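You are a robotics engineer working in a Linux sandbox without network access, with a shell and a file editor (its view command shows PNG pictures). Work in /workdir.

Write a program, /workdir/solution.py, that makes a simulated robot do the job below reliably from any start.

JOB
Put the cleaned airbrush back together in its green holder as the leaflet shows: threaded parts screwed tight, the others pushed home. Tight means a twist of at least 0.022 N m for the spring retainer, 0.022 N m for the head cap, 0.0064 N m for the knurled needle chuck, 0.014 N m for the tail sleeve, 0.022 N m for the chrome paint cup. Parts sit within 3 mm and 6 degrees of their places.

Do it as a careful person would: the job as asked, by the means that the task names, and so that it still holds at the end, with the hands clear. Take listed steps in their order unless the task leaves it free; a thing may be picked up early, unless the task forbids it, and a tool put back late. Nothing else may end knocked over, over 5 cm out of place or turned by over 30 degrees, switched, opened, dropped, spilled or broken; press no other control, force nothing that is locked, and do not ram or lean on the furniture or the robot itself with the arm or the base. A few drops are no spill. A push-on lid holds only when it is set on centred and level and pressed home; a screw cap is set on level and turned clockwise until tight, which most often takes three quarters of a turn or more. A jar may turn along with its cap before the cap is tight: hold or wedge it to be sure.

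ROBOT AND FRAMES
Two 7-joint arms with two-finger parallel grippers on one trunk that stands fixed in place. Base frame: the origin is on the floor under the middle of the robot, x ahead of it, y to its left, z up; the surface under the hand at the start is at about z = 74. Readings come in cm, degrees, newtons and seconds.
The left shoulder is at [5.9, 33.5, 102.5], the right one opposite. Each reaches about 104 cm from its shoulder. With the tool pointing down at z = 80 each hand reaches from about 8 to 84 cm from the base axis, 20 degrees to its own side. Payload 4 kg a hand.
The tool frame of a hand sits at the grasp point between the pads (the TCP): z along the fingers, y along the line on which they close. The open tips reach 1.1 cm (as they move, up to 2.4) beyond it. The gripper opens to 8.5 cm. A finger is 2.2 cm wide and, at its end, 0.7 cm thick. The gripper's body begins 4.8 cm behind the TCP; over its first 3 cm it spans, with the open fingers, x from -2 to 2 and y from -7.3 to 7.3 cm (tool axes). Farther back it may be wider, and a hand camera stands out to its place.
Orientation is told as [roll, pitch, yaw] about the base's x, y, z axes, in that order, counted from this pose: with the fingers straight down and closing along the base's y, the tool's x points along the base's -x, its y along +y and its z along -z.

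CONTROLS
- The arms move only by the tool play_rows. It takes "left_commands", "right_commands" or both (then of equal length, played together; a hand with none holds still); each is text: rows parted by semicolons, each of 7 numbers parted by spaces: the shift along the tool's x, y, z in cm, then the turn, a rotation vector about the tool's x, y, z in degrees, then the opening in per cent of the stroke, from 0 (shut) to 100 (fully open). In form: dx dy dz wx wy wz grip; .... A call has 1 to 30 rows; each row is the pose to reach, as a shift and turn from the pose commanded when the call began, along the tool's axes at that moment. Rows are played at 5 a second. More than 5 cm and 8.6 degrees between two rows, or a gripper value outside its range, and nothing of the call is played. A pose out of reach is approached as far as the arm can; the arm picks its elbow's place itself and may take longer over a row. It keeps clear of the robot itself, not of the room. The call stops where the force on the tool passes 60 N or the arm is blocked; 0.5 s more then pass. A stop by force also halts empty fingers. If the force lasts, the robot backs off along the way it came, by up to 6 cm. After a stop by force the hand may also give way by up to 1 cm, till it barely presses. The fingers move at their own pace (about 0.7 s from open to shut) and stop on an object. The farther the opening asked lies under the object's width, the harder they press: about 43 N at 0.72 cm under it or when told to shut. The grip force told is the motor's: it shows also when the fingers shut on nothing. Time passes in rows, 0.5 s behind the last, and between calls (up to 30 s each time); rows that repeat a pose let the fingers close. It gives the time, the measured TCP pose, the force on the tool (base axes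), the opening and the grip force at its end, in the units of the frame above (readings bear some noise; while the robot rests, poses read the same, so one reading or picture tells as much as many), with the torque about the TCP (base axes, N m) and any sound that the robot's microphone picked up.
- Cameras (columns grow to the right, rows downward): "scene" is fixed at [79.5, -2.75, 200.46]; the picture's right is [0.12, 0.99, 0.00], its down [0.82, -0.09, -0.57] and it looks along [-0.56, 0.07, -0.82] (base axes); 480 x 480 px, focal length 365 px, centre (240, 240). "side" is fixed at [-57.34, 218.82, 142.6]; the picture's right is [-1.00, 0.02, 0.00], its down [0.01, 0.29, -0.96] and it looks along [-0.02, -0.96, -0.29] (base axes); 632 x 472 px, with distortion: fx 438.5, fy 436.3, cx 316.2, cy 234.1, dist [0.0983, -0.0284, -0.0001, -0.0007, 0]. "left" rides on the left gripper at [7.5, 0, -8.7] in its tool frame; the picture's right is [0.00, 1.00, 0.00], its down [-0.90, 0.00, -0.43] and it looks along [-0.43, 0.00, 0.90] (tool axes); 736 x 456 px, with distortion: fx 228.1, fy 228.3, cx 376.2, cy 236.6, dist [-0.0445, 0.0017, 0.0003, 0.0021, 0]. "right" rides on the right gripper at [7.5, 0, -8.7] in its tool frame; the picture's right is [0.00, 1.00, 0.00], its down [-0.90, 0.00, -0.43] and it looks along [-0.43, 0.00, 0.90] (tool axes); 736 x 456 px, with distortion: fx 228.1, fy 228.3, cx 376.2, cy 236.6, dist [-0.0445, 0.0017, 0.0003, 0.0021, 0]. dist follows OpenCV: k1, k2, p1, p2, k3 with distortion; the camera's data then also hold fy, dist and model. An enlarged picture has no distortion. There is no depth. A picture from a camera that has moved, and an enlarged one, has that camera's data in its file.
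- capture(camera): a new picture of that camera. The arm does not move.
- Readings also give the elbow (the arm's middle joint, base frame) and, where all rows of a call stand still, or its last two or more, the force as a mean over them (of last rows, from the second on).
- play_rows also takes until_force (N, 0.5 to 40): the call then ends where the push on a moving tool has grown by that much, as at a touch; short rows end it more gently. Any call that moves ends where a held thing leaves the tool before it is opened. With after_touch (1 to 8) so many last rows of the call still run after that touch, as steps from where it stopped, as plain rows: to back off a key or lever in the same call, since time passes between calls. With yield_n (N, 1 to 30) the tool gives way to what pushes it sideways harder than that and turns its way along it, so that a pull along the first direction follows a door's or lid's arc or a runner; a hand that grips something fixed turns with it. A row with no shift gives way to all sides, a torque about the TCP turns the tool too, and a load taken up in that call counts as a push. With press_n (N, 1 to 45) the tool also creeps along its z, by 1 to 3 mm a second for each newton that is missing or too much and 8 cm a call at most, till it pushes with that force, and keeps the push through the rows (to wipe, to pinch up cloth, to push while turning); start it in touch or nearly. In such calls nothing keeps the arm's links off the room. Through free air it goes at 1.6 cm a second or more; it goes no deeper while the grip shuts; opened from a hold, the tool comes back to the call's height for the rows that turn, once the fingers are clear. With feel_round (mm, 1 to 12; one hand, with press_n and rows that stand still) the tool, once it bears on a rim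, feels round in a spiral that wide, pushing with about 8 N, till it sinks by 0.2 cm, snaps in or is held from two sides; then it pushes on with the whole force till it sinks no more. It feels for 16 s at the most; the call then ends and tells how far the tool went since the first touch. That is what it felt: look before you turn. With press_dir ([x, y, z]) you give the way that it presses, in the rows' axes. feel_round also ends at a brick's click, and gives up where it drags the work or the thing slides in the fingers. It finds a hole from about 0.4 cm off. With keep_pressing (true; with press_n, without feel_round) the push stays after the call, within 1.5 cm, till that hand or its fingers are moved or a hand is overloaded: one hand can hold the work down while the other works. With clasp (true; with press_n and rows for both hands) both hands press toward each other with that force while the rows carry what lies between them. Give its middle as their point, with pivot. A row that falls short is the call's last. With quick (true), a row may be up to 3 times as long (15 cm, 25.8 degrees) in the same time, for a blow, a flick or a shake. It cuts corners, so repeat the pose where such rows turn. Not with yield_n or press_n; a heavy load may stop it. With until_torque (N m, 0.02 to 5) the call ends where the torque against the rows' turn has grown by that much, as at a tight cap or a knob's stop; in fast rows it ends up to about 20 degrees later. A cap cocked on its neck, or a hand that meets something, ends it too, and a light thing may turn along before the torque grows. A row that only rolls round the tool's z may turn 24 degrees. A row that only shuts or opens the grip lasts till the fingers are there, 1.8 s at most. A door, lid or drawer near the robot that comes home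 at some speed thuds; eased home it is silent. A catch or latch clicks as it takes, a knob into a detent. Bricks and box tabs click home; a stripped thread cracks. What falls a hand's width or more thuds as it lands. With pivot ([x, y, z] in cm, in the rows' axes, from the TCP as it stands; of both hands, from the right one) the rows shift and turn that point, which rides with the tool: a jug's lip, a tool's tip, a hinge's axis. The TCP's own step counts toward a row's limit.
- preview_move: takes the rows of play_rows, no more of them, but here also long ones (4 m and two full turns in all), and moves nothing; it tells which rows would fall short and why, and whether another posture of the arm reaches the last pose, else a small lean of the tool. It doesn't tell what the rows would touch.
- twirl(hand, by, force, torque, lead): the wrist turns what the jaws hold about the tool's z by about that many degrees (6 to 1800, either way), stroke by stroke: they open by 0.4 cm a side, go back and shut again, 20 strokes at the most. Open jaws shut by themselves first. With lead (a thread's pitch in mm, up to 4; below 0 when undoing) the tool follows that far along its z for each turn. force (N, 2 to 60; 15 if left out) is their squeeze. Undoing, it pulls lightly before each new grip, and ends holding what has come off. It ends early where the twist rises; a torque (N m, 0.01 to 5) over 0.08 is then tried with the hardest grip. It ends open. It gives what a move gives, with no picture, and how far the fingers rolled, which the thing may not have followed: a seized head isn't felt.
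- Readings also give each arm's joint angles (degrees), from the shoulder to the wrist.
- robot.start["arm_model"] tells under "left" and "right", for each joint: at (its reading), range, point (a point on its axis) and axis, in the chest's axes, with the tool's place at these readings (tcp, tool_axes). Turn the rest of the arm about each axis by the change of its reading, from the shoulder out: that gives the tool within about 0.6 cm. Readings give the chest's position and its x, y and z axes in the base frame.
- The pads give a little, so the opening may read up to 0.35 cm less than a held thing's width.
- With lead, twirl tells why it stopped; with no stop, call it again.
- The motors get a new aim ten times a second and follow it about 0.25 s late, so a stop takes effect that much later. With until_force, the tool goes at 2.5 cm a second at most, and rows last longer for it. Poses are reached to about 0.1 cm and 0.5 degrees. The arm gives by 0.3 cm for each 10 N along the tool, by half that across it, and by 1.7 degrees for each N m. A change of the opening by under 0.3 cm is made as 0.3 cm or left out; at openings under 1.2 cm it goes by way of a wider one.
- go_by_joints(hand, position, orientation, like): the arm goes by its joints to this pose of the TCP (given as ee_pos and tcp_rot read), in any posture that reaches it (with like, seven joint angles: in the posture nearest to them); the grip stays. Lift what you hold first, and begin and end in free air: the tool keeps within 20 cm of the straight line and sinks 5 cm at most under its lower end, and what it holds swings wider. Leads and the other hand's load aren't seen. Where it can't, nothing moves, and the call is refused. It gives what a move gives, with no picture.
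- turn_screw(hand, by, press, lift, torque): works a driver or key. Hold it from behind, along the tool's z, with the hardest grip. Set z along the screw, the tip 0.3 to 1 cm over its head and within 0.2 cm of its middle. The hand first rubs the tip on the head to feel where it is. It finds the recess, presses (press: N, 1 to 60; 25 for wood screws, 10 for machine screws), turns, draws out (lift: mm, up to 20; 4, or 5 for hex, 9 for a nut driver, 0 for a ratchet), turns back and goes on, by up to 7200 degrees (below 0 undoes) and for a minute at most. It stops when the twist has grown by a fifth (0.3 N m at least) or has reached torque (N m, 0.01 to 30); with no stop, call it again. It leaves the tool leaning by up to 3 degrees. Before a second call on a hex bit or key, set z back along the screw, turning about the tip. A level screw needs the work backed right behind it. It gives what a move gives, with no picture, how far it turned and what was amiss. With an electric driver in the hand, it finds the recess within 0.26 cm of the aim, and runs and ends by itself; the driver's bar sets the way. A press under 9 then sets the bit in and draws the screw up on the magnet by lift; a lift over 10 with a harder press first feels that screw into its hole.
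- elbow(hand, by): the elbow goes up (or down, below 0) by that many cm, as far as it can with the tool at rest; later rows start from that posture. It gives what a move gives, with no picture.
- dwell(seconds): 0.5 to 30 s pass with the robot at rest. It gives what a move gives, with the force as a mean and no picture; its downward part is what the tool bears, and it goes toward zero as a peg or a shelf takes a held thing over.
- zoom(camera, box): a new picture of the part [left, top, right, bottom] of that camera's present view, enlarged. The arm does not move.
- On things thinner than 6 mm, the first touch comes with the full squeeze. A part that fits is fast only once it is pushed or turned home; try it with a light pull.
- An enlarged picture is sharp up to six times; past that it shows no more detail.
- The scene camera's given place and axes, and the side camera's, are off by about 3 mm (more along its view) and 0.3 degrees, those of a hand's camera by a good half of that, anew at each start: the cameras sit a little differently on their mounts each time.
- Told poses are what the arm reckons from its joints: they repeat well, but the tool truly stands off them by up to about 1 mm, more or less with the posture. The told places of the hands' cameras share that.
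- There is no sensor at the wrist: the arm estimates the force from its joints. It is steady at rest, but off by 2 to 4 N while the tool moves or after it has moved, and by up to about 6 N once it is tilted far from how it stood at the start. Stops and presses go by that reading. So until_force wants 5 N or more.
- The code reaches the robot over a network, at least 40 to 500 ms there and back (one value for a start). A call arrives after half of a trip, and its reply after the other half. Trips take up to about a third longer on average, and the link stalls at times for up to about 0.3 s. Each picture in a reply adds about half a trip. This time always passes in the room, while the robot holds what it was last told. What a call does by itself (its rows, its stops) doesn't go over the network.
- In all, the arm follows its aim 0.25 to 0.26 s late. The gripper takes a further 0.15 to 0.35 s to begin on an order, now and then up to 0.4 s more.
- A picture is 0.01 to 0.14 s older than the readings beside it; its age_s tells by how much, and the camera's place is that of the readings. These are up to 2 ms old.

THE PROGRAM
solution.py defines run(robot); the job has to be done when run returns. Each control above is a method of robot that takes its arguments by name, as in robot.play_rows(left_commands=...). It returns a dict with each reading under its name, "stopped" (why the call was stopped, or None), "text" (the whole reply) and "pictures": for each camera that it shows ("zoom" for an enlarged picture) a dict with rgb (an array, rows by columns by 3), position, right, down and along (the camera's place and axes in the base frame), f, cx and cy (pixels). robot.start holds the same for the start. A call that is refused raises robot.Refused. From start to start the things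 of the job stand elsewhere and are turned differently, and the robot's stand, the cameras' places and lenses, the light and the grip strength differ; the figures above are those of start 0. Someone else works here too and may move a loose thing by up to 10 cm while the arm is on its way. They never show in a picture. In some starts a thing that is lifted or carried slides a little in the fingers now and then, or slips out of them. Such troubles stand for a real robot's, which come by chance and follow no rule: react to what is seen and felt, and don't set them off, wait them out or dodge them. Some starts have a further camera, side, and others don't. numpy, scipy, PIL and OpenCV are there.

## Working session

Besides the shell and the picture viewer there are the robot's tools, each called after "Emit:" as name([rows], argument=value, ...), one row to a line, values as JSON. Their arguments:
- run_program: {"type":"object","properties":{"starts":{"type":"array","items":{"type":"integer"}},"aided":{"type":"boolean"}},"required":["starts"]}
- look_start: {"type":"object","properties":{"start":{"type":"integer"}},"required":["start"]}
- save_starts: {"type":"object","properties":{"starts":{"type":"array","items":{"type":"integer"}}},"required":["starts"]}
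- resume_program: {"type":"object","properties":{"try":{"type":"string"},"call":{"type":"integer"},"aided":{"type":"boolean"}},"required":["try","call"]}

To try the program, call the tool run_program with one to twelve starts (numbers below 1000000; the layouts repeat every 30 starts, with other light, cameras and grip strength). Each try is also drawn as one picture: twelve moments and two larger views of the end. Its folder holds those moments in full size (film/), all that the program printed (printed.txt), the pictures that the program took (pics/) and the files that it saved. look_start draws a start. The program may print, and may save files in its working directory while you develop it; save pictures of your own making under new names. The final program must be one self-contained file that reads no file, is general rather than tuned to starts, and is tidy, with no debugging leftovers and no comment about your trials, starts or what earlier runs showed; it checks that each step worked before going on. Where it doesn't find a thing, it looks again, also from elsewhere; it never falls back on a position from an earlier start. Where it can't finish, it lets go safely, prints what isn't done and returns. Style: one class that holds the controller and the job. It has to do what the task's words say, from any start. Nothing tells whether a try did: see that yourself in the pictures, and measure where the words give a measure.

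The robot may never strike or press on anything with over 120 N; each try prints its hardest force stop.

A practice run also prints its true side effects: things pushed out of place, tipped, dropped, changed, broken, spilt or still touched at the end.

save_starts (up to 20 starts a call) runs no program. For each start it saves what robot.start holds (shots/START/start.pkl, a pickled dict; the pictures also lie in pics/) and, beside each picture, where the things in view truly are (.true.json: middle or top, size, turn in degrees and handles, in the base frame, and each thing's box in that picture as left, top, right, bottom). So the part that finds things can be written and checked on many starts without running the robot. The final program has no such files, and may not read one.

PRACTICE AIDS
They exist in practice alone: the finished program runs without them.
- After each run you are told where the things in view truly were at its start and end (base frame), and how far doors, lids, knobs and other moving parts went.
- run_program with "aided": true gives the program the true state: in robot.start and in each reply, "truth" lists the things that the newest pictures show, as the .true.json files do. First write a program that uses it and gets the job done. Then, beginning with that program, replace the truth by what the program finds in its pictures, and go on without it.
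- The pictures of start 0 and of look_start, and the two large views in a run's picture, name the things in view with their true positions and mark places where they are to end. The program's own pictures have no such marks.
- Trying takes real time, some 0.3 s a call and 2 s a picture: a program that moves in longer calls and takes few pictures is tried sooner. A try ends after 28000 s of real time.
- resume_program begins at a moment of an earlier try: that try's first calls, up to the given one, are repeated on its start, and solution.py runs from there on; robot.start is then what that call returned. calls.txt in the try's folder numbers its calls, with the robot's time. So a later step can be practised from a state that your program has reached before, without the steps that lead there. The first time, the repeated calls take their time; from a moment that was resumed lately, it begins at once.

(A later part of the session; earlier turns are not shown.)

```bash
cd /workdir; ls runs | tail -15; wc -l src/*.py; cat src/60_parts.py
```

```text
057_start6
057_start8
057_start9
058_start0
058_start10
058_start14
058_start15
058_start17
058_start2
058_start3
058_start4
058_start6
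058_start7
058_start8
058_start9
    95 src/00_head.py
    79 src/05_shapes.py
   149 src/07_things.py
   335 src/10_motion.py
   165 src/20_vision.py
   263 src/30_survey.py
   341 src/40_handling.py
   138 src/50_holder.py
   320 src/60_parts.py
    72 src/70_job.py
  1957 total

    # ------------------------------------------------------------ fitting a part

    def agreeing(self, view, model, hiding=()):
        """The view, shifted so that it shows a model just where that is taken to be."""
        middle = view["near"][0] if "near" in view else np.mean([piece["at"] for piece in model], axis=0)
        seen = dict(view, hiding=view["hiding"] + list(hiding))
        at, _, score = self.fit([seen], placed(model, -middle), middle, UPRIGHT, across(middle - view["place"], 0.55))
        if score < 0.25:
            raise Trouble("a camera doesn't show the airbrush clearly")
        return dict(view, place=view["place"] + middle - at)

    def measure_held(self, hand, views, shifts, turns):
        """Renews how a thing sits in the fingers."""
        name, pose, width = self.holding[hand]
        local = []
        for view in views:
            back = undone(view["tools"][hand])
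            place, axes = joined(back, (view["place"], view["axes"]))
            local.append({key: value for key, value in view.items() if key != "near"}
                         | dict(place=place, axes=axes, hiding=placed(view["hiding"], *back)))
        fits = []
        for share in (0.25, 1, 2.5):
            if share <= 1 or score < CLEAR[name] + 0.1:
                fits.append(self.fit(local, MODELS[name], *pose, min(share, 1.4) * np.array(shifts), share * np.array(turns)))
            at, axes, score = max(fits, key=lambda found: found[2] - 0.12 * np.linalg.norm(found[0] - pose[0]))
        if name in PARTS and np.radians(angle_between(axes[:, 2], -Z)) * length_of(name) < 0.08:
            at, axes, _ = self.fit(local, MODELS[name], at, frame(-Z, X), np.eye(3) * 0.15)
        if score < 0.7 * CLEAR[name]:
            raise Trouble(f"the {name} doesn't show in the fingers")
        self.holding[hand] = name, (at, axes), width

    def seat_pose(self, name, short=0.0):
        return joined(self.barrel, self.seat(name, short))

    def working_axes(self, hand, name):
        out = self.seat_pose(name)[1][:, 2]
        return frame(-out, Z if out[2] < 0.5 else turn(Z, 15 * SIDE[hand]) @ self.barrel[1][:, 1] * SIDE[hand])

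    def tool_for(self, hand, name, short, roll=0.0):
        """The pose of the tool that holds a part in line with its seat, that far short of it, and the wrist off the table."""
        at, axes = self.holding[hand][1]
        lead = np.maximum(-axes[:, 2], [-0.05 if SEATS[name][1][1] else -1, -1, -1])
        tool = self.working_axes(hand, name) @ turn(Z, roll) @ frame(lead, X).T
        return self.seat_pose(name, short)[0] - tool @ at, tool

    def held_short(self, hand, name):
        at, axes = self.seat_pose(name)
        return (self.held_pose(hand)[0] - at) @ axes[:, 2]

    def approach_seat(self, hand, place, axes):
        level = axes[2, 2] > -0.5
        self.reach(hand, self.drawn_back(hand, place + (2 * Z - 2 * axes[:, 2]) * level, axes), axes, 45)
        self.move(hand, place, step=1.2)

    def view_of_seat(self, hand, point):
        """An enlarged picture of a point on the airbrush, which the holder may hide in part."""
        picture = self.look(hand, point, 4.5 if hand == self.steadying else 6)
        return self.among([picture], point, placed(HOLDER, *self.loose["holder"]))[0]

    def sight(self, hand, name, poses, point):
        """Looks at a part at a point by its seat, from these poses of its hand and with the other hand's camera.

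        The first camera renews the barrel's place, and the other one is brought to agree. Gives the views of both.
        """
        other, own, watched, parts = OTHER[hand], [], [], []
        mouth = self.seat(name, SEATS[name][2])[0]
        mark = self.barrel[0] + self.barrel[1] @ np.maximum(mouth, TUBE_END)
        for pose in poses:
            self.move(hand, *pose, rest=2)
            parts.append(placed(PARTS[name], *self.held_pose(hand), False) if self.held(hand) else [])
            own.append(self.view_of_seat(hand, (point + mark) / 2))
            watched.append(self.view_of_seat(other, point))
        at, axes, score = self.fit([dict(seen, near=(mark, 3.6), hiding=seen["hiding"] + part) for seen, part in zip(own, parts)],
                                   self.airbrush(), *self.barrel, np.eye(3) * 0.5)
        if score < 0.25:
            raise Trouble(f"the seat of the {name} doesn't show")
        self.barrel, rest = (at, axes), placed(self.airbrush(without=name), at, axes)
        part = parts[-1] or placed(PARTS[name], *self.seat_pose(name, self.short[name]), False)
        seen = dict(self.view_of_seat(other, mark - 0.8 * self.seat_pose(name)[1][:, 2]), near=(mark, 3.6))
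        self.watch_error = self.agreeing(seen, rest, part)["place"] - seen["place"]
        return self.among(own, mark, rest), self.among([dict(seen, place=seen["place"] + self.watch_error) for seen in watched], mark, rest)

    @staticmethod
    def sight_rolls(hand, name):
        """How a hand rolls to see a seat from two sides; a level one keeps its knuckles off the stands."""
        return (-38, 38) if SEATS[name][1][2] else (45 * SIDE[hand], -25 * SIDE[hand])

    def line_up(self, hand, name):
        """Holds a part before its seat and measures both. A part that hangs too far askew is laid down."""
        short = SEATS[name][2] + (1.3 if name == "needle" else 2.0)
        self.approach_seat(hand, *self.tool_for(hand, name, short))
        poses = [self.tool_for(hand, name, short, roll) for roll in self.sight_rolls(hand, name)]
        own, watched = self.sight(hand, name, poses, self.seat_pose(name, short + (2.0 if name == "needle" else -0.3))[0])
        self.measure_held(hand, own[:1] + watched, [0.7 * X, 0.15 * Y, 0.8 * Z], [min(14, 60 / length_of(name)) * Y])
        lined = joined(self.tool_for(hand, name, short), self.holding[hand][1])
        if angle_between(lined[1][:, 2], self.seat_pose(name)[1][:, 2]) > 7:
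            self.back_off(hand, keep=False)
            raise Trouble(f"the {name} hung askew in the fingers")

    def creep(self, hand, name, goal, limit, free):
        """Moves a part in, step by step, till it is only that short or pushes that hard. Gives its push."""
        out = self.seat_pose(name)[1][:, 2]
        push = (self.force(hand) - free) @ out
        sliding = True
        while push < limit and (ahead := self.held_short(hand, name) - goal) > 0.04:
            if sliding and push < 2 and 0.5 < ahead < SEATS[name][2] - goal - 0.3:
                sliding = not self.shift(hand, -out * (ahead - 0.15), step=0.08, until_force=5)
            self.shift(hand, -out * min(0.25 if sliding else 0.15, ahead + 0.03, 0.06 + (limit - push) * 0.035), step=0.1, rest=2)
            push = (self.force(hand) - free) @ out
            if "leant on" in self.now["text"]:
                raise Trouble(f"the {hand} arm touches something")
        return push

    def nearest_in_this_grip(self, hand, name):
        """How short of its seat a part stands when the finger tips reach the barrel."""
        return GRIPS[name][0] - 0.12 - (self.holding[hand][1][0][2] - tip_reach(self.width(hand)))

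    def wring(self, hand):
        place, axes = self.aim[hand]
        self.play(hand, [(place, axes @ turn(Z, roll)) for roll in (8, 8, 0, -8, -8, 0) * 3 + (0, 0)])

    def slide_in(self, hand, name, goal, free, feel):
        """Moves a part in with a light push. Tells whether it gets as far as the goal.

        Where the part drags, it is wrung; where it bears on the rim, it may feel round once for the hole.
        """
        shorts = []
        while self.creep(hand, name, goal, 7.5 if shorts else 5, free) >= 5 and self.held_short(hand, name) > goal + 0.15:
            shorts.append(self.held_short(hand, name))
            if shorts[-1] > SEATS[name][2] - 0.25:
                if len(shorts) > 1 or not feel:
                    return False
                self.move(hand, rest=3, press_n=8, feel_round=2)
                if self.held_short(hand, name) < min(shorts[-1] - 0.2, goal + 0.3):
                    break
            elif len(shorts) > 3 and shorts[-3] - shorts[-1] < 0.06:
                return False
            else:
                self.wring(hand)
        return True

    def come_near(self, hand, name, gap):
        """Brings a part to that gap before the mouth of its seat. Gives the force that the hand reads there, in free air."""
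        self.settle(hand, *self.tool_for(hand, name, SEATS[name][2] + gap + 0.25), within=0.035, step=0.5)
        self.shift(hand, -0.25 * self.seat_pose(name)[1][:, 2], step=0.1, rest=3)
        return self.force(hand)

    def sight_mouth(self, hand, name):
        """Trims the barrel's place till a held part stands to the mouth of its seat just as both cameras show."""
        mouth, part = self.seat_pose(name, SEATS[name][2])[0], self.held_pose(hand)
        ways, errors = [], []
        for camera in HANDS:
            view = self.look(camera, mouth)
            aside = across(mouth - view["place"], 0.35)
            behind = dict(view, near=(mouth, 0.9), hiding=view["hiding"] + placed(PARTS[name], *part, False))
            seat = self.fit([behind], placed(BARREL[:1], -self.seat(name, SEATS[name][2])[0]), mouth, self.barrel[1], aside)
            found = self.fit([view], PARTS[name], *part, aside)
            if min(seat[2], found[2]) < 0.3:
                raise Trouble(f"the {name} doesn't show before its seat")
            ways.extend(aside)
            errors.extend(aside @ (seat[0] - mouth - found[0] + part[0]))
        self.barrel = self.barrel[0] + np.linalg.lstsq(ways, errors, rcond=None)[0], self.barrel[1]

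    def steer_in(self, hand, name, offset, free):
        """Moves a part on in short steps, each trimmed to keep it that far off the line of its seat. Tells whether it gets in."""
        out = self.seat_pose(name)[1][:, 2]
        for _ in range(24):
            short = self.held_short(hand, name)
            if short < SEATS[name][2] or (self.force(hand) - free) @ out > 6:
                break
            error = (self.held_pose(hand)[0] - self.seat_pose(name, short)[0] - offset) * (short > NOZZLE_RIM - 0.06)
            waiting = np.linalg.norm(error) > 0.02 and short < NOZZLE_RIM + 0.15
            self.shift(hand, -out * (0.015 if waiting else 0.08) - error, rest=2)
        return self.held_short(hand, name) < SEATS[name][2]

    def enter(self, hand, name):
        """Brings a part into its seat; the nozzle's bore is so narrow that it goes by sight. Gives the force read in free air."""
        if name != "nozzle":
            free = self.come_near(hand, name, 0.3)
            self.work_in(hand, name, free)
            return free
        for count in range(10):
            free = self.come_near(hand, name, 0.6)
            self.sight_mouth(hand, name)
            if self.steer_in(hand, name, 0.03 * (count > 1) * turn(self.barrel[1][:, 1], 135 * count) @ Z, free):
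                self.short[name] = self.held_short(hand, name)
                return free
        raise Trouble(f"the {name} doesn't go in")

    def work_in(self, hand, name, free):
        """Slides a part in most of the way; where it catches on a rim, tries a little to each side."""
        goal = max(0.3, self.nearest_in_this_grip(hand, name) + 0.2)
        out, line = self.seat_pose(name)[1][:, 2], self.aim[hand][0]
        sides = across(out)
        tries = [(radius * np.array([np.cos(t), np.sin(t)])) @ sides for radius, count in ((0.09, 6), (0.18, 10))
                 for t in np.arange(count) * 2 * np.pi / count]
        for count, offset in enumerate(tries):
            if self.slide_in(hand, name, goal, free, feel=name != "needle" and count % 7 == 0):
                self.short[name] = self.held_short(hand, name)
                return
            inside_by = SEATS[name][2] - self.held_short(hand, name)
            place = self.aim[hand][0] + (0.65 + inside_by * (0 < inside_by < 1)) * out
            self.move(hand, place, step=0.2)
            self.move(hand, line + out * ((place - line) @ out) + offset, rest=2)
        self.move(hand, *self.tool_for(hand, name, SEATS[name][2] + 1.5), step=0.3)
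        self.short.pop(name, None)
        raise Trouble(f"the {name} doesn't go in")

    def push_home(self, hand, name, free, hardest):
        """Pushes a part till it snaps in, wringing it a little as the push grows. The barrel yields to the push."""
        nearest = self.nearest_in_this_grip(hand, name)
        if nearest > 0.25:
            self.creep(hand, name, nearest + 0.2, 12, free)
        elif name == "spring":
            self.creep(hand, name, 0.0, 4, free)
        else:
            for limit in range(9, hardest + 1, 3):
                push = self.creep(hand, name, -0.1 - 0.02 * limit, limit, free)
                if not self.snapped:
                    self.wring(hand)
                if self.snapped:
                    break
            self.shift(hand, -self.aim[hand][1][:, 2] * 0.03 * push, rest=1)

    def screw_tight(self, hand, name, free):
        """Turns a part in strokes of the fingers till its twist has twice risen to what it needs."""
        self.creep(hand, name, 0.0, 4, free)
        axes, stops = self.working_axes(hand, name), 0
        self.holding[hand] = None
        self.move(hand, self.pose(hand)[0], opening=self.width(hand) + 0.8)
        for _ in range(28):
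            self.move(hand, axes=axes @ turn(Z, -40))
            text = self.call("twirl", hand=hand, by=80, force=12, torque=TWISTS[name], lead=0.7)["text"]
            self.aim[hand], self.opening[hand] = self.pose(hand), self.width(hand)
            stops = stops + 1 if "twist at the wrist rose" in text else 0
            if stops == 2 or "hold nothing" in text:
                break
        self.move(hand, axes=axes)
        return stops == 2

    def behind(self, hand, name, roll=0.0):
        """The pose of the tool with its tips a little behind a part that is on the barrel."""
        return self.seat_pose(name, self.short[name] + length_of(name) + 3.6)[0], self.working_axes(hand, name) @ turn(Z, roll)

    def plainest_point(self, name):
        """The point of a part on the barrel that is best looked at."""
        return self.seat_pose(name, self.short[name] + max(length_of(name) - 1.5, min(length_of(name), 1.0)))[0]

    def measure_short(self, hand, name):
        """Measures in the other hand's camera how far a part stands short of its seat; it counts as lost if it isn't there."""
        self.short[name] = max(self.short[name], 0.2)
        point, (at, axes) = self.plainest_point(name), self.seat_pose(name, self.short[name] + 0.2)
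        view = self.view_of_seat(OTHER[hand], point)
        views = self.among([dict(view, place=view["place"] + self.watch_error, near=(point, 3.0))], at,
                           placed(self.airbrush(without=name), *self.barrel))
        aside = unit(np.cross(axes[:, 2], point - view["place"])) * (0.2 if self.steadying else 0.5)
        skew = unit(point - view["place"]) * min(6, 12 / length_of(name))
        found, _, score = self.fit(views, PARTS[name], at, axes, [0.55 * axes[:, 2], aside], [skew])
        if score < 0.27:
            del self.short[name]
            raise Trouble(f"the {name} isn't on the barrel")
        self.short[name] = max(-0.1, (found - self.seat_pose(name)[0]) @ axes[:, 2])

    def grip_again(self, hand, name):
        """Takes a part that is on the barrel by the grip in which it goes all the way home."""
        at, axes = self.seat_pose(name, self.short[name])
        height = LAST_NOZZLE_GRIP if name == "nozzle" else GRIPS[name][0]
        width = girth(name, height + 0.15, 20)
        place, tool = at + axes[:, 2] * (height + tip_reach(width)), self.working_axes(hand, name)
        self.set_opening(hand, self.opening_for(width))
        self.settle(hand, place, tool, step=0.5)
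        free = self.force(hand)
        try:
            self.squeeze(hand, name, width)
        except Missed:
            del self.short[name]
            raise
        self.holding[hand] = name, within(self.pose(hand), (at, axes)), self.width(hand)
        return free

    def fit_part(self, name):
        out = SEATS[name][1]
        hands = HANDS if out[2] else ["left" if out[1] > 0 else "right"]
        hand = hands[-1] if name in self.short else self.take(name, hands)
        self.rise(hand)
        if np.linalg.norm((self.aim[hand][0] - self.barrel_seat()[0])[:2]) < 22 and self.steadying != OTHER[hand]:
            self.step_aside(hand, 34 if hand == "left" else 10)
        if out[2]:
            self.watch(OTHER[hand], name)
        else:
            self.steady_barrel(OTHER[hand])
        if name in self.short:
            self.approach_seat(hand, *self.behind(hand, name))
            self.sight(hand, name, [self.behind(hand, name, roll) for roll in self.sight_rolls(hand, name)], self.plainest_point(name))
            if self.short[name] < 1.5:
                self.measure_short(hand, name)
        else:
            self.line_up(hand, name)
            self.snapped = False
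            free = self.enter(hand, name)
        for hardest in (18, 24, 30, 36, 45):
            if not self.held(hand):
                free = self.grip_again(hand, name)
                if self.short[name] > 1.0:
                    self.work_in(hand, name, free)
            if name in TWISTS:
                tight = self.screw_tight(hand, name, free)
            else:
                self.push_home(hand, name, free, hardest)
            self.short[name] = max(0.0, self.held_short(hand, name)) if self.held(hand) else 0.0
            self.let_go(hand, (self.aim[hand][0] - self.behind(hand, name)[0]) @ self.aim[hand][1][:, 2])
            if self.short[name] < 1.5:
                self.measure_short(hand, name)
            fast = tight if name in TWISTS else self.snapped or name == "spring" or (hardest >= 30 and self.short[name] < 0.15)
            if fast and self.short[name] < (0.75 if name in ("spring", "needle") else 0.45):
                self.short[name] = 0.0
                self.move(hand, self.aim[hand][0] - 3 * self.aim[hand][1][:, 2], self.working_axes(hand, name), step=1.5)
                return
        raise Trouble(f"the {name} doesn't go home")
```

```bash
cd /workdir; cat src/40_handling.py
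```

```text
    # ------------------------------------------------------------------ handling
    # A grip is a pose of the tool together with the width that the fingers meet there.

    def obstacles(self, hand, without):
        other = OTHER[hand]
        near = self.steadying == other or self.held(other) == without
        hand_there = placed(fingers(self.width(other)) + HAND_BODY, *self.pose(other)) if near else []
        return skin(self.scenery(without) + hand_there, 0.4)

    def room(self, obstacles, place, axes, opening):
        """How far a hand at this pose stays from things, from what they stand on and from the leaflet."""
        local = (obstacles - place) @ axes
        gaps = [np.linalg.norm(np.maximum(np.abs(local - piece["at"]) - piece["half"], 0), axis=1).min()
                for piece in fingers(opening) + HAND_BODY]
        corners = place + BODY_CORNERS @ axes.T
        u, _, height = self.board_place(corners).T
        return min(*gaps, (corners[:, 2] - self.ground(corners)).min(), (LEAFLET_FOOT + LEAFLET_LEAN * height - u).min())

    @staticmethod
    def opening_for(width):
        return min(STROKE, max(1.5, width + 1.1))

    def best_grip(self, hands, name, grips, then=lambda hand, place, axes: 0):
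        """The hand and the grip with the most room and the easiest postures; then gives the cost of what follows."""
        options = []
        for hand in hands:
            obstacles = self.obstacles(hand, name)
            for grip in grips:
                place, axes, width = grip
                room = min(self.room(obstacles, place - axes[:, 2] * back, axes, self.opening_for(width)) for back in (0, 2, 4))
                if room > 0.15:
                    cost = self.best_posture(hand, place, axes)[0] + self.best_posture(hand, self.over(hand, place, axes), axes)[0]
                    cost += 6 * max(0, 1.2 - room) + (1 + axes[2, 2]) * 10
                    if cost < np.inf:
                        options.append((cost + then(hand, place, axes), hand, grip))
        cost, hand, grip = min(options, key=lambda option: option[0], default=(np.inf, None, None))
        return (hand, grip) if cost < np.inf else (None, None)

    def stands_up(self, name):
        return angle_between(self.loose[name][1][:, 2], Z) < 45

    def grips_from_behind(self, name, height):
        at, axes = self.loose[name]
        back, width = axes[:, 2], girth(name, height + 0.15, height + 5)
        return [(at + back * (height + tip_reach(width)), turn(back, spin) @ frame(-back, -X), width) for spin in range(0, 360, 15)]

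    def grips_across(self, name, reach):
        """Grips from above on a part that lies, with the pads reaching that far from its leading end."""
        at, axes = self.loose[name]
        back, width = axes[:, 2], girth(name, reach - 2.2, reach)
        end = at + back * reach
        if back[2] < -0.85:
            return [(end - back * tip_reach(width), turn(back, spin) @ frame(back, -X), width) for spin in range(0, 360, 15)]
        side = unit(np.cross(Z, back))
        grips = [(end - back * tip_reach(width), frame(back, sign * Z), width) for sign in (1, -1) if back[2] < -0.5]
        for lean in (0, -15, 15, -30, 30):
            z = turn(side, lean) @ -Z
            x = frame(z, back)[:, 0]
            tip = end - 1.1 * x + 0.9 * z
            corners = tip + lattice(np.array([1.1 * x, (self.opening_for(width) / 2 + 0.7) * side]), (1, 1))
            tip += z * max(0, (self.ground(corners) - 0.15 + min(0.2, width / 5) - corners[:, 2]).max()) / z[2]
            if abs(z @ back) < 0.65 and (tip - end + 0.3 * back) @ z > min(0.35, 0.45 * width):
                grips += [(tip - z * tip_reach(width), frame(z, sign * x), width) for sign in (1, -1)]
        return grips

    def grips_on_middle(self, name):
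        """Grips that will do for moving a part: across it or end to end, leaning far enough to reach under things."""
        at, axes = self.loose[name]
        points, grips = at + skin(MODELS[name], 0.1) @ axes.T, []
        middle = (points.min(axis=0) + points.max(axis=0)) / 2
        if abs(axes[2, 2]) > 0.95:
            ways = [turn(Z, spin) @ X for spin in range(0, 180, 15)]
        else:
            ways = frame(Z, axes[:, 2]).T[int(length_of(name) > 3):2]
        for way in ways:
            for lean in (0, -25, 25, -45, 45, -55, 55):
                z, width = turn(way, lean) @ -Z, np.ptp(points @ way)
                x = np.cross(way, z)
                tip = np.r_[middle[:2], self.ground(middle) + 0.05] + 1.1 * x * np.sign(np.round(x[2], 3))
                grips += [(tip - z * tip_reach(width), frame(z, sign * x), width) for sign in (1, -1)]
        return grips

    def look_round(self, hand, point, swing=38, times=6):
        """Two pictures of a point, with the hand rolled to either side."""
        axes, views = self.aim[hand][1], []
        rolled = SIDE[hand] * self.joints(hand)[6]
        middle = np.clip(rolled, swing - 160, 160 - swing) - rolled
        for roll in (middle - swing, middle + swing):
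            self.move(hand, axes=axes @ turn(Z, roll), rest=2)
            views.append(self.look(hand, point, times))
        self.move(hand, axes=axes)
        return views

    def locate(self, name, views, near=None, closely=False):
        """Renews a thing's pose from close views (the needle's near a point). It counts as lost if they don't show it.

        A last look, from so closely that other things may hide it, only trims the pose.
        """
        at, axes = self.loose[name]
        views = self.among(views, at, self.scenery(name))
        if name in ("holder", "barrel"):
            shifts, turns = [X, Y, 0.35 * Z], [4 * Z]
        elif self.on_stand(name):
            shifts, turns = [0.8 * X, 0.8 * Y, 0.35 * Z], []
        else:
            shifts, turns = [0.8 * X, 0.8 * Y, 0.6 * Z], across(axes[:, 2], 14)
            views = self.without_borders(views)
        tool = views[0]["tools"][views[0]["hand"]][1]
        if closely:
            shifts, turns = 0.3 * tool.T[:2], []
        if name == "needle":
            views = [dict(view, near=(near, 3.0)) for view in views]
            shifts, turns = (shifts[1:] if closely else across(axes[:, 2], 0.8)), np.array(turns) / 5
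        at, axes, score = self.fit(views, self.model(name), at, axes, shifts, turns)
        if score < CLEAR[name] * (0.7 if closely else 1):
            if closely:
                return
            self.give_up_place(name, f"the {name} is not where it was")
        if name in PARTS and angle_between(axes[:, 2], Z) < 5:
            at, axes = at + (axes[:, 2] - Z) * length_of(name) / 2, UPRIGHT
        self.loose[name] = at, axes

    def close_in(self, hand, name, grip, grips):
        """Looks at a thing from two sides, puts the open fingers round it and looks again. Gives the grip's width."""
        place, axes, width = grip
        tips = place + axes[:, 2] * tip_reach(width)
        outside = skin(placed(self.model(name), *self.loose[name]))
        obstacles, above = self.obstacles(hand, name), ((tips - outside) @ axes[:, 2]).max() + 2.0
        for more in range(6):
            hover = place - axes[:, 2] * (above + more)
            if min(self.room(obstacles, hover, axes @ turn(Z, roll), self.opening_for(width)) for roll in (-38, 38)) > 0.2:
                break
        self.reach(hand, hover - axes[:, 2] * 5 * (axes[2, 2] > -0.5), axes)
        self.move(hand, hover, opening=self.opening_for(width), step=1.5)
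        middle = tips if name == "needle" else (outside.min(axis=0) + outside.max(axis=0)) / 2
        times = 6 if name in PARTS else 3
        self.locate(name, self.look_round(hand, middle, times=times), tips)

        def renewed():
            return min(grips(), key=lambda option: np.linalg.norm(option[1] - axes), default=grip)

        place, axes, width = renewed()
        self.move(hand, place + axes[:, 2] * ((hover - place) @ axes[:, 2]), axes, rest=1)
        if self.move(hand, place, step=0.5, until_force=12):
            del self.loose[name]
            raise Trouble(f"the fingers meet something at the {name}")
        self.settle(hand, place, within=0.1)
        self.locate(name, [self.look(hand, middle, times)], tips, closely=True)
        place, axes, width = renewed()
        self.settle(hand, place, axes)
        if width < 0.5 and axes[2, 2] < -0.8 and not self.stands_up(name) and not self.hand_with(name):
            self.shift(hand, -0.5 * Z, step=0.04, until_force=5)
            self.shift(hand, 0.05 * Z, rest=1)
        return width

    def squeeze(self, hand, name, width):
        self.move(hand, opening=0, rest=2)
        found = self.width(hand)
        if not 0.8 * width - 0.03 < found < width + 0.15:
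            self.set_opening(hand, self.opening_for(width))
            raise (Trouble if found > 0.05 else Missed)(f"the fingers meet {found:.2f} cm on the {name}, not {width:.2f}")

    def grasp(self, hand, name, grip, grips):
        self.release_barrel(hand)
        try:
            self.squeeze(hand, name, self.close_in(hand, name, grip, grips))
        except Missed as missed:
            self.give_up_place(name, str(missed))
        at, axes = within(self.pose(hand), self.loose.pop(name))
        self.holding[hand] = name, (at * [1, name == "barrel", 1], axes), self.width(hand)

    def lift(self, hand, height, step=0.3):
        self.shift(hand, height * Z, step=step, rest=1)

    def let_go(self, hand, back):
        """Opens the fingers and draws the hand back along itself."""
        self.set_opening(hand, self.opening_for(self.width(hand)))
        self.holding[hand] = None
        self.shift(hand, -back * self.aim[hand][1][:, 2], step=0.8)

    def swing_to(self, hand, place, degrees=0.0):
        """Carries a thing level to a place, turning it about the upright by that much."""
        start, axes = self.aim[hand]
        count = int(max(np.linalg.norm(place - start) / 1.2, abs(degrees) / 6)) + 1
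        shares = np.arange(1, count + 1) / count
        self.play(hand, [(start + (place - start) * share, turn(Z, degrees * share) @ axes) for share in shares])

    def moved_to(self, name, pose, spot, degrees=0.0):
        """A thing's pose once it is turned that far about the upright and rests with its middle at a spot of the board."""
        axes = turn(Z, degrees) @ pose[1]
        points = skin(MODELS[name]) @ axes.T
        middle = (points.min(axis=0) + points.max(axis=0)) / 2
        return self.on_board(*spot) - [*middle[:2], points[:, 2].min()], axes

    def free_spots(self, name, spots):
        others = self.board_place(skin(self.scenery(name)))[:, :2]
        return [spot for spot in spots if np.linalg.norm(others - spot, axis=1).min() > 4.5]

    def carry(self, name, grips, spots, degrees=lambda axes: 0.0):
        """Moves a thing to the first of these spots that one hand reaches; degrees gives its turn from its axes."""
        for spot in spots:
            def then(hand, place, axes):
                pose = self.loose[name]
                end = joined(self.moved_to(name, pose, spot, degrees(pose[1])), within(pose, (place, axes)))
                return self.best_posture(hand, *end)[0] + abs(heading(end[1][:, 0]) - heading(axes[:, 0])) / 60

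            hand, grip = self.best_grip([hand for hand in HANDS if not self.held(hand)], name, grips(), then)
            if hand:
                break
        else:
            self.give_up_place(name, f"no hand can move the {name}")
        self.step_aside(OTHER[hand])
        self.grasp(hand, name, grip, grips)
        if grip[1][2, 2] > -0.95:
            self.shift(hand, -6 * grip[1][:, 2], step=0.4)
        self.put_down(hand, spot, degrees(self.held_pose(hand)[1]))

    def put_down(self, hand, spot, degrees=0.0):
        """Takes what a hand holds across the board and then along it, just clear of things, and sets it down."""
        name, start = self.held(hand), self.aim[hand][0]
        goal = self.moved_to(name, self.held_pose(hand), spot, degrees)
        end = joined(goal, undone(self.holding[hand][1]))[0]
        turning = min(degrees + np.array([-360, 0, 360]), key=lambda by: abs(SIDE[hand] * self.joints(hand)[6] - by))
        corner = self.on_board(self.board_place(end)[0], self.board_place(start)[1])[:2]
        path = np.r_[np.linspace(start[:2], corner, 20), np.linspace(corner, end[:2], 20)]
        others = skin(self.scenery(name))
        near = spatial.distance.cdist(others[:, :2], path).min(axis=1) < np.where(name == "holder", 4.3, 5.5)
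        near |= np.linalg.norm(others[:, :2] - corner, axis=1) < 7.2
        height = max(start[2], end[2] + others[near, 2].max(initial=BOARD_TOP) - BOARD_TOP + 1.0)
        self.lift(hand, height - start[2])
        self.swing_to(hand, np.r_[corner, height])
        self.swing_to(hand, np.r_[corner, height], turning)
        self.swing_to(hand, np.r_[end[:2], height])
        self.move(hand, end + 0.6 * Z, step=0.6, rest=1)
        self.move(hand, end - 0.3 * Z, step=0.1, until_force=7)
        self.loose[name] = np.r_[self.held_pose(hand)[0][:2], goal[0][2]], goal[1]
        self.let_go(hand, 7 if name == "holder" else 4)

    def put_elsewhere(self, name, spots):
        def grips():
            if self.stands_up(name):
                return self.grips_from_behind(name, GRIPS[name][0])
            return self.grips_across(name, 3.6 if name == "cup" else GRIPS[name][1])

        def any_grips():
            return self.grips_on_middle(name)

        def usable():
            return next((kind for kind in (grips, any_grips) if self.best_grip(HANDS, name, kind())[0]), None)

        at, (holder, axes) = self.loose[name][0], self.loose["holder"]
        if not usable() and 0 < np.max(np.abs((at - holder) @ axes)[:2] - FOOT_SIZE[:2] / 2) < 5 and "cup" not in self.short:
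            self.move_holder(self.loading_place(holder), axes[:, 1])
        self.carry(name, usable() or grips, self.free_spots(name, spots))

    @staticmethod
    def passing_height(name, held, width):
        """How near to a part's leading end other fingers come while these hold it by its front."""
        pad = lattice(np.array([1.1 * X, 2 * Z]), (11, 20)) + (tip_reach(width) - 2) * Z
        local = (pad - held[0]) @ held[1]
        covered = local[np.hypot(local[:, 0], local[:, 1]) < 1.15, 2].max()
        return max(FIRST_NEEDLE_GRIP if name == "needle" else GRIPS[name][0], covered + 0.1)

    def passing(self, giver, name, held, width):
        """The best way to hold a part out for the other hand: its cost and the giver's pose."""
        taker, options = OTHER[giver], []
        back, height = SIDE[taker] * Y, self.passing_height(name, held, width)
        if height > length_of(name) - 0.45:
            return np.inf, None
        obstacles, level = skin(self.scenery(name), 0.4), frame(-back, Z)
        for u, above in ((-2, 15), (5, 15), (-2, 20)):
            at = self.on_board(u, 0, above)
            take = at + back * (height + 2.4)
            if min(self.room(obstacles, take + back * step, level, 3) for step in (0, 8)) < 2.2:
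                continue
            for roll in range(0, 360, 30):
                give = joined((at, turn(back, roll) @ frame(back, Z)), undone(held))
                if give[1][2, 2] > 0.1 or (cost := self.best_posture(giver, *give)[0]) == np.inf:
                    continue
                body = skin(placed(HAND_BODY, *give), 0.4)
                rooms = [self.room(body, take + back * step, level @ turn(Z, swing), 3) for step, swing in ((0, 0), (2.5, -40), (2.5, 40))]
                if min(*rooms, self.room(obstacles, *give, 3)) > 1.0:
                    options.append((cost + self.best_posture(taker, take, level, 40)[0] + above / 4 + 10 * height, give))
        return min(options, key=lambda option: option[0], default=(np.inf, None))

    def hand_over(self, giver):
        """Holds a part out by its front, and the other hand takes it from behind."""
        taker, name = OTHER[giver], self.held(giver)
        cost, give = self.passing(giver, *self.holding[giver])
        if cost == np.inf:
            raise Trouble(f"the hands can't pass the {name}")
        self.step_aside(taker)
        self.reach(giver, *give)
        self.loose[name] = self.held_pose(giver)
        height = self.passing_height(*self.holding[giver])

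        def grips():
            place, axes, width = self.grips_from_behind(name, height)[0]
            return [(place, frame(axes[:, 2], Z), width)]

        self.grasp(taker, name, grips()[0], grips)
        self.let_go(giver, 4)
        self.shift(taker, 4 * SIDE[taker] * Y, step=1.0)
        self.step_aside(giver)

    def pick_up(self, name, hands):
        """Lifts a part: from behind with one of these hands if it stands, else by its front with the other one."""
        if self.stands_up(name):
            pickers = hands

            def grips():
                return self.grips_from_behind(name, FIRST_NEEDLE_GRIP if name == "needle" else GRIPS[name][0])
        else:
            pickers = [OTHER[hand] for hand in hands]

            def grips():
                return self.grips_across(name, GRIPS[name][1])

        def then(hand, place, axes):
            held = within((place, axes), self.loose[name])
            return 0 if held[1][2, 2] < -0.9 else self.passing(hand, name, held, grips()[0][2])[0]

        hand, grip = self.best_grip(pickers, name, grips(), then)
        if not hand:
            self.put_elsewhere(name, SPARE_PLACES)
            raise Trouble(f"the {name} had to be moved first")
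        other = OTHER[hand]
        if self.steadying != other or not self.on_stand(name) or np.linalg.norm((self.aim[other][0] - grip[0])[:2]) < 22:
            self.step_aside(other)
        self.grasp(hand, name, grip, grips)
        self.lift(hand, 5.5 if name == "needle" else 2.0, 0.25)
        return hand

    def take(self, name, hands):
        """Gets a part into one of these hands, held from behind. Gives that hand."""
        hand = self.hand_with(name) or self.pick_up(name, hands)
        if self.holding[hand][1][1][2, 2] < -0.8:
            return hand
        self.hand_over(hand)
        return OTHER[hand]
```

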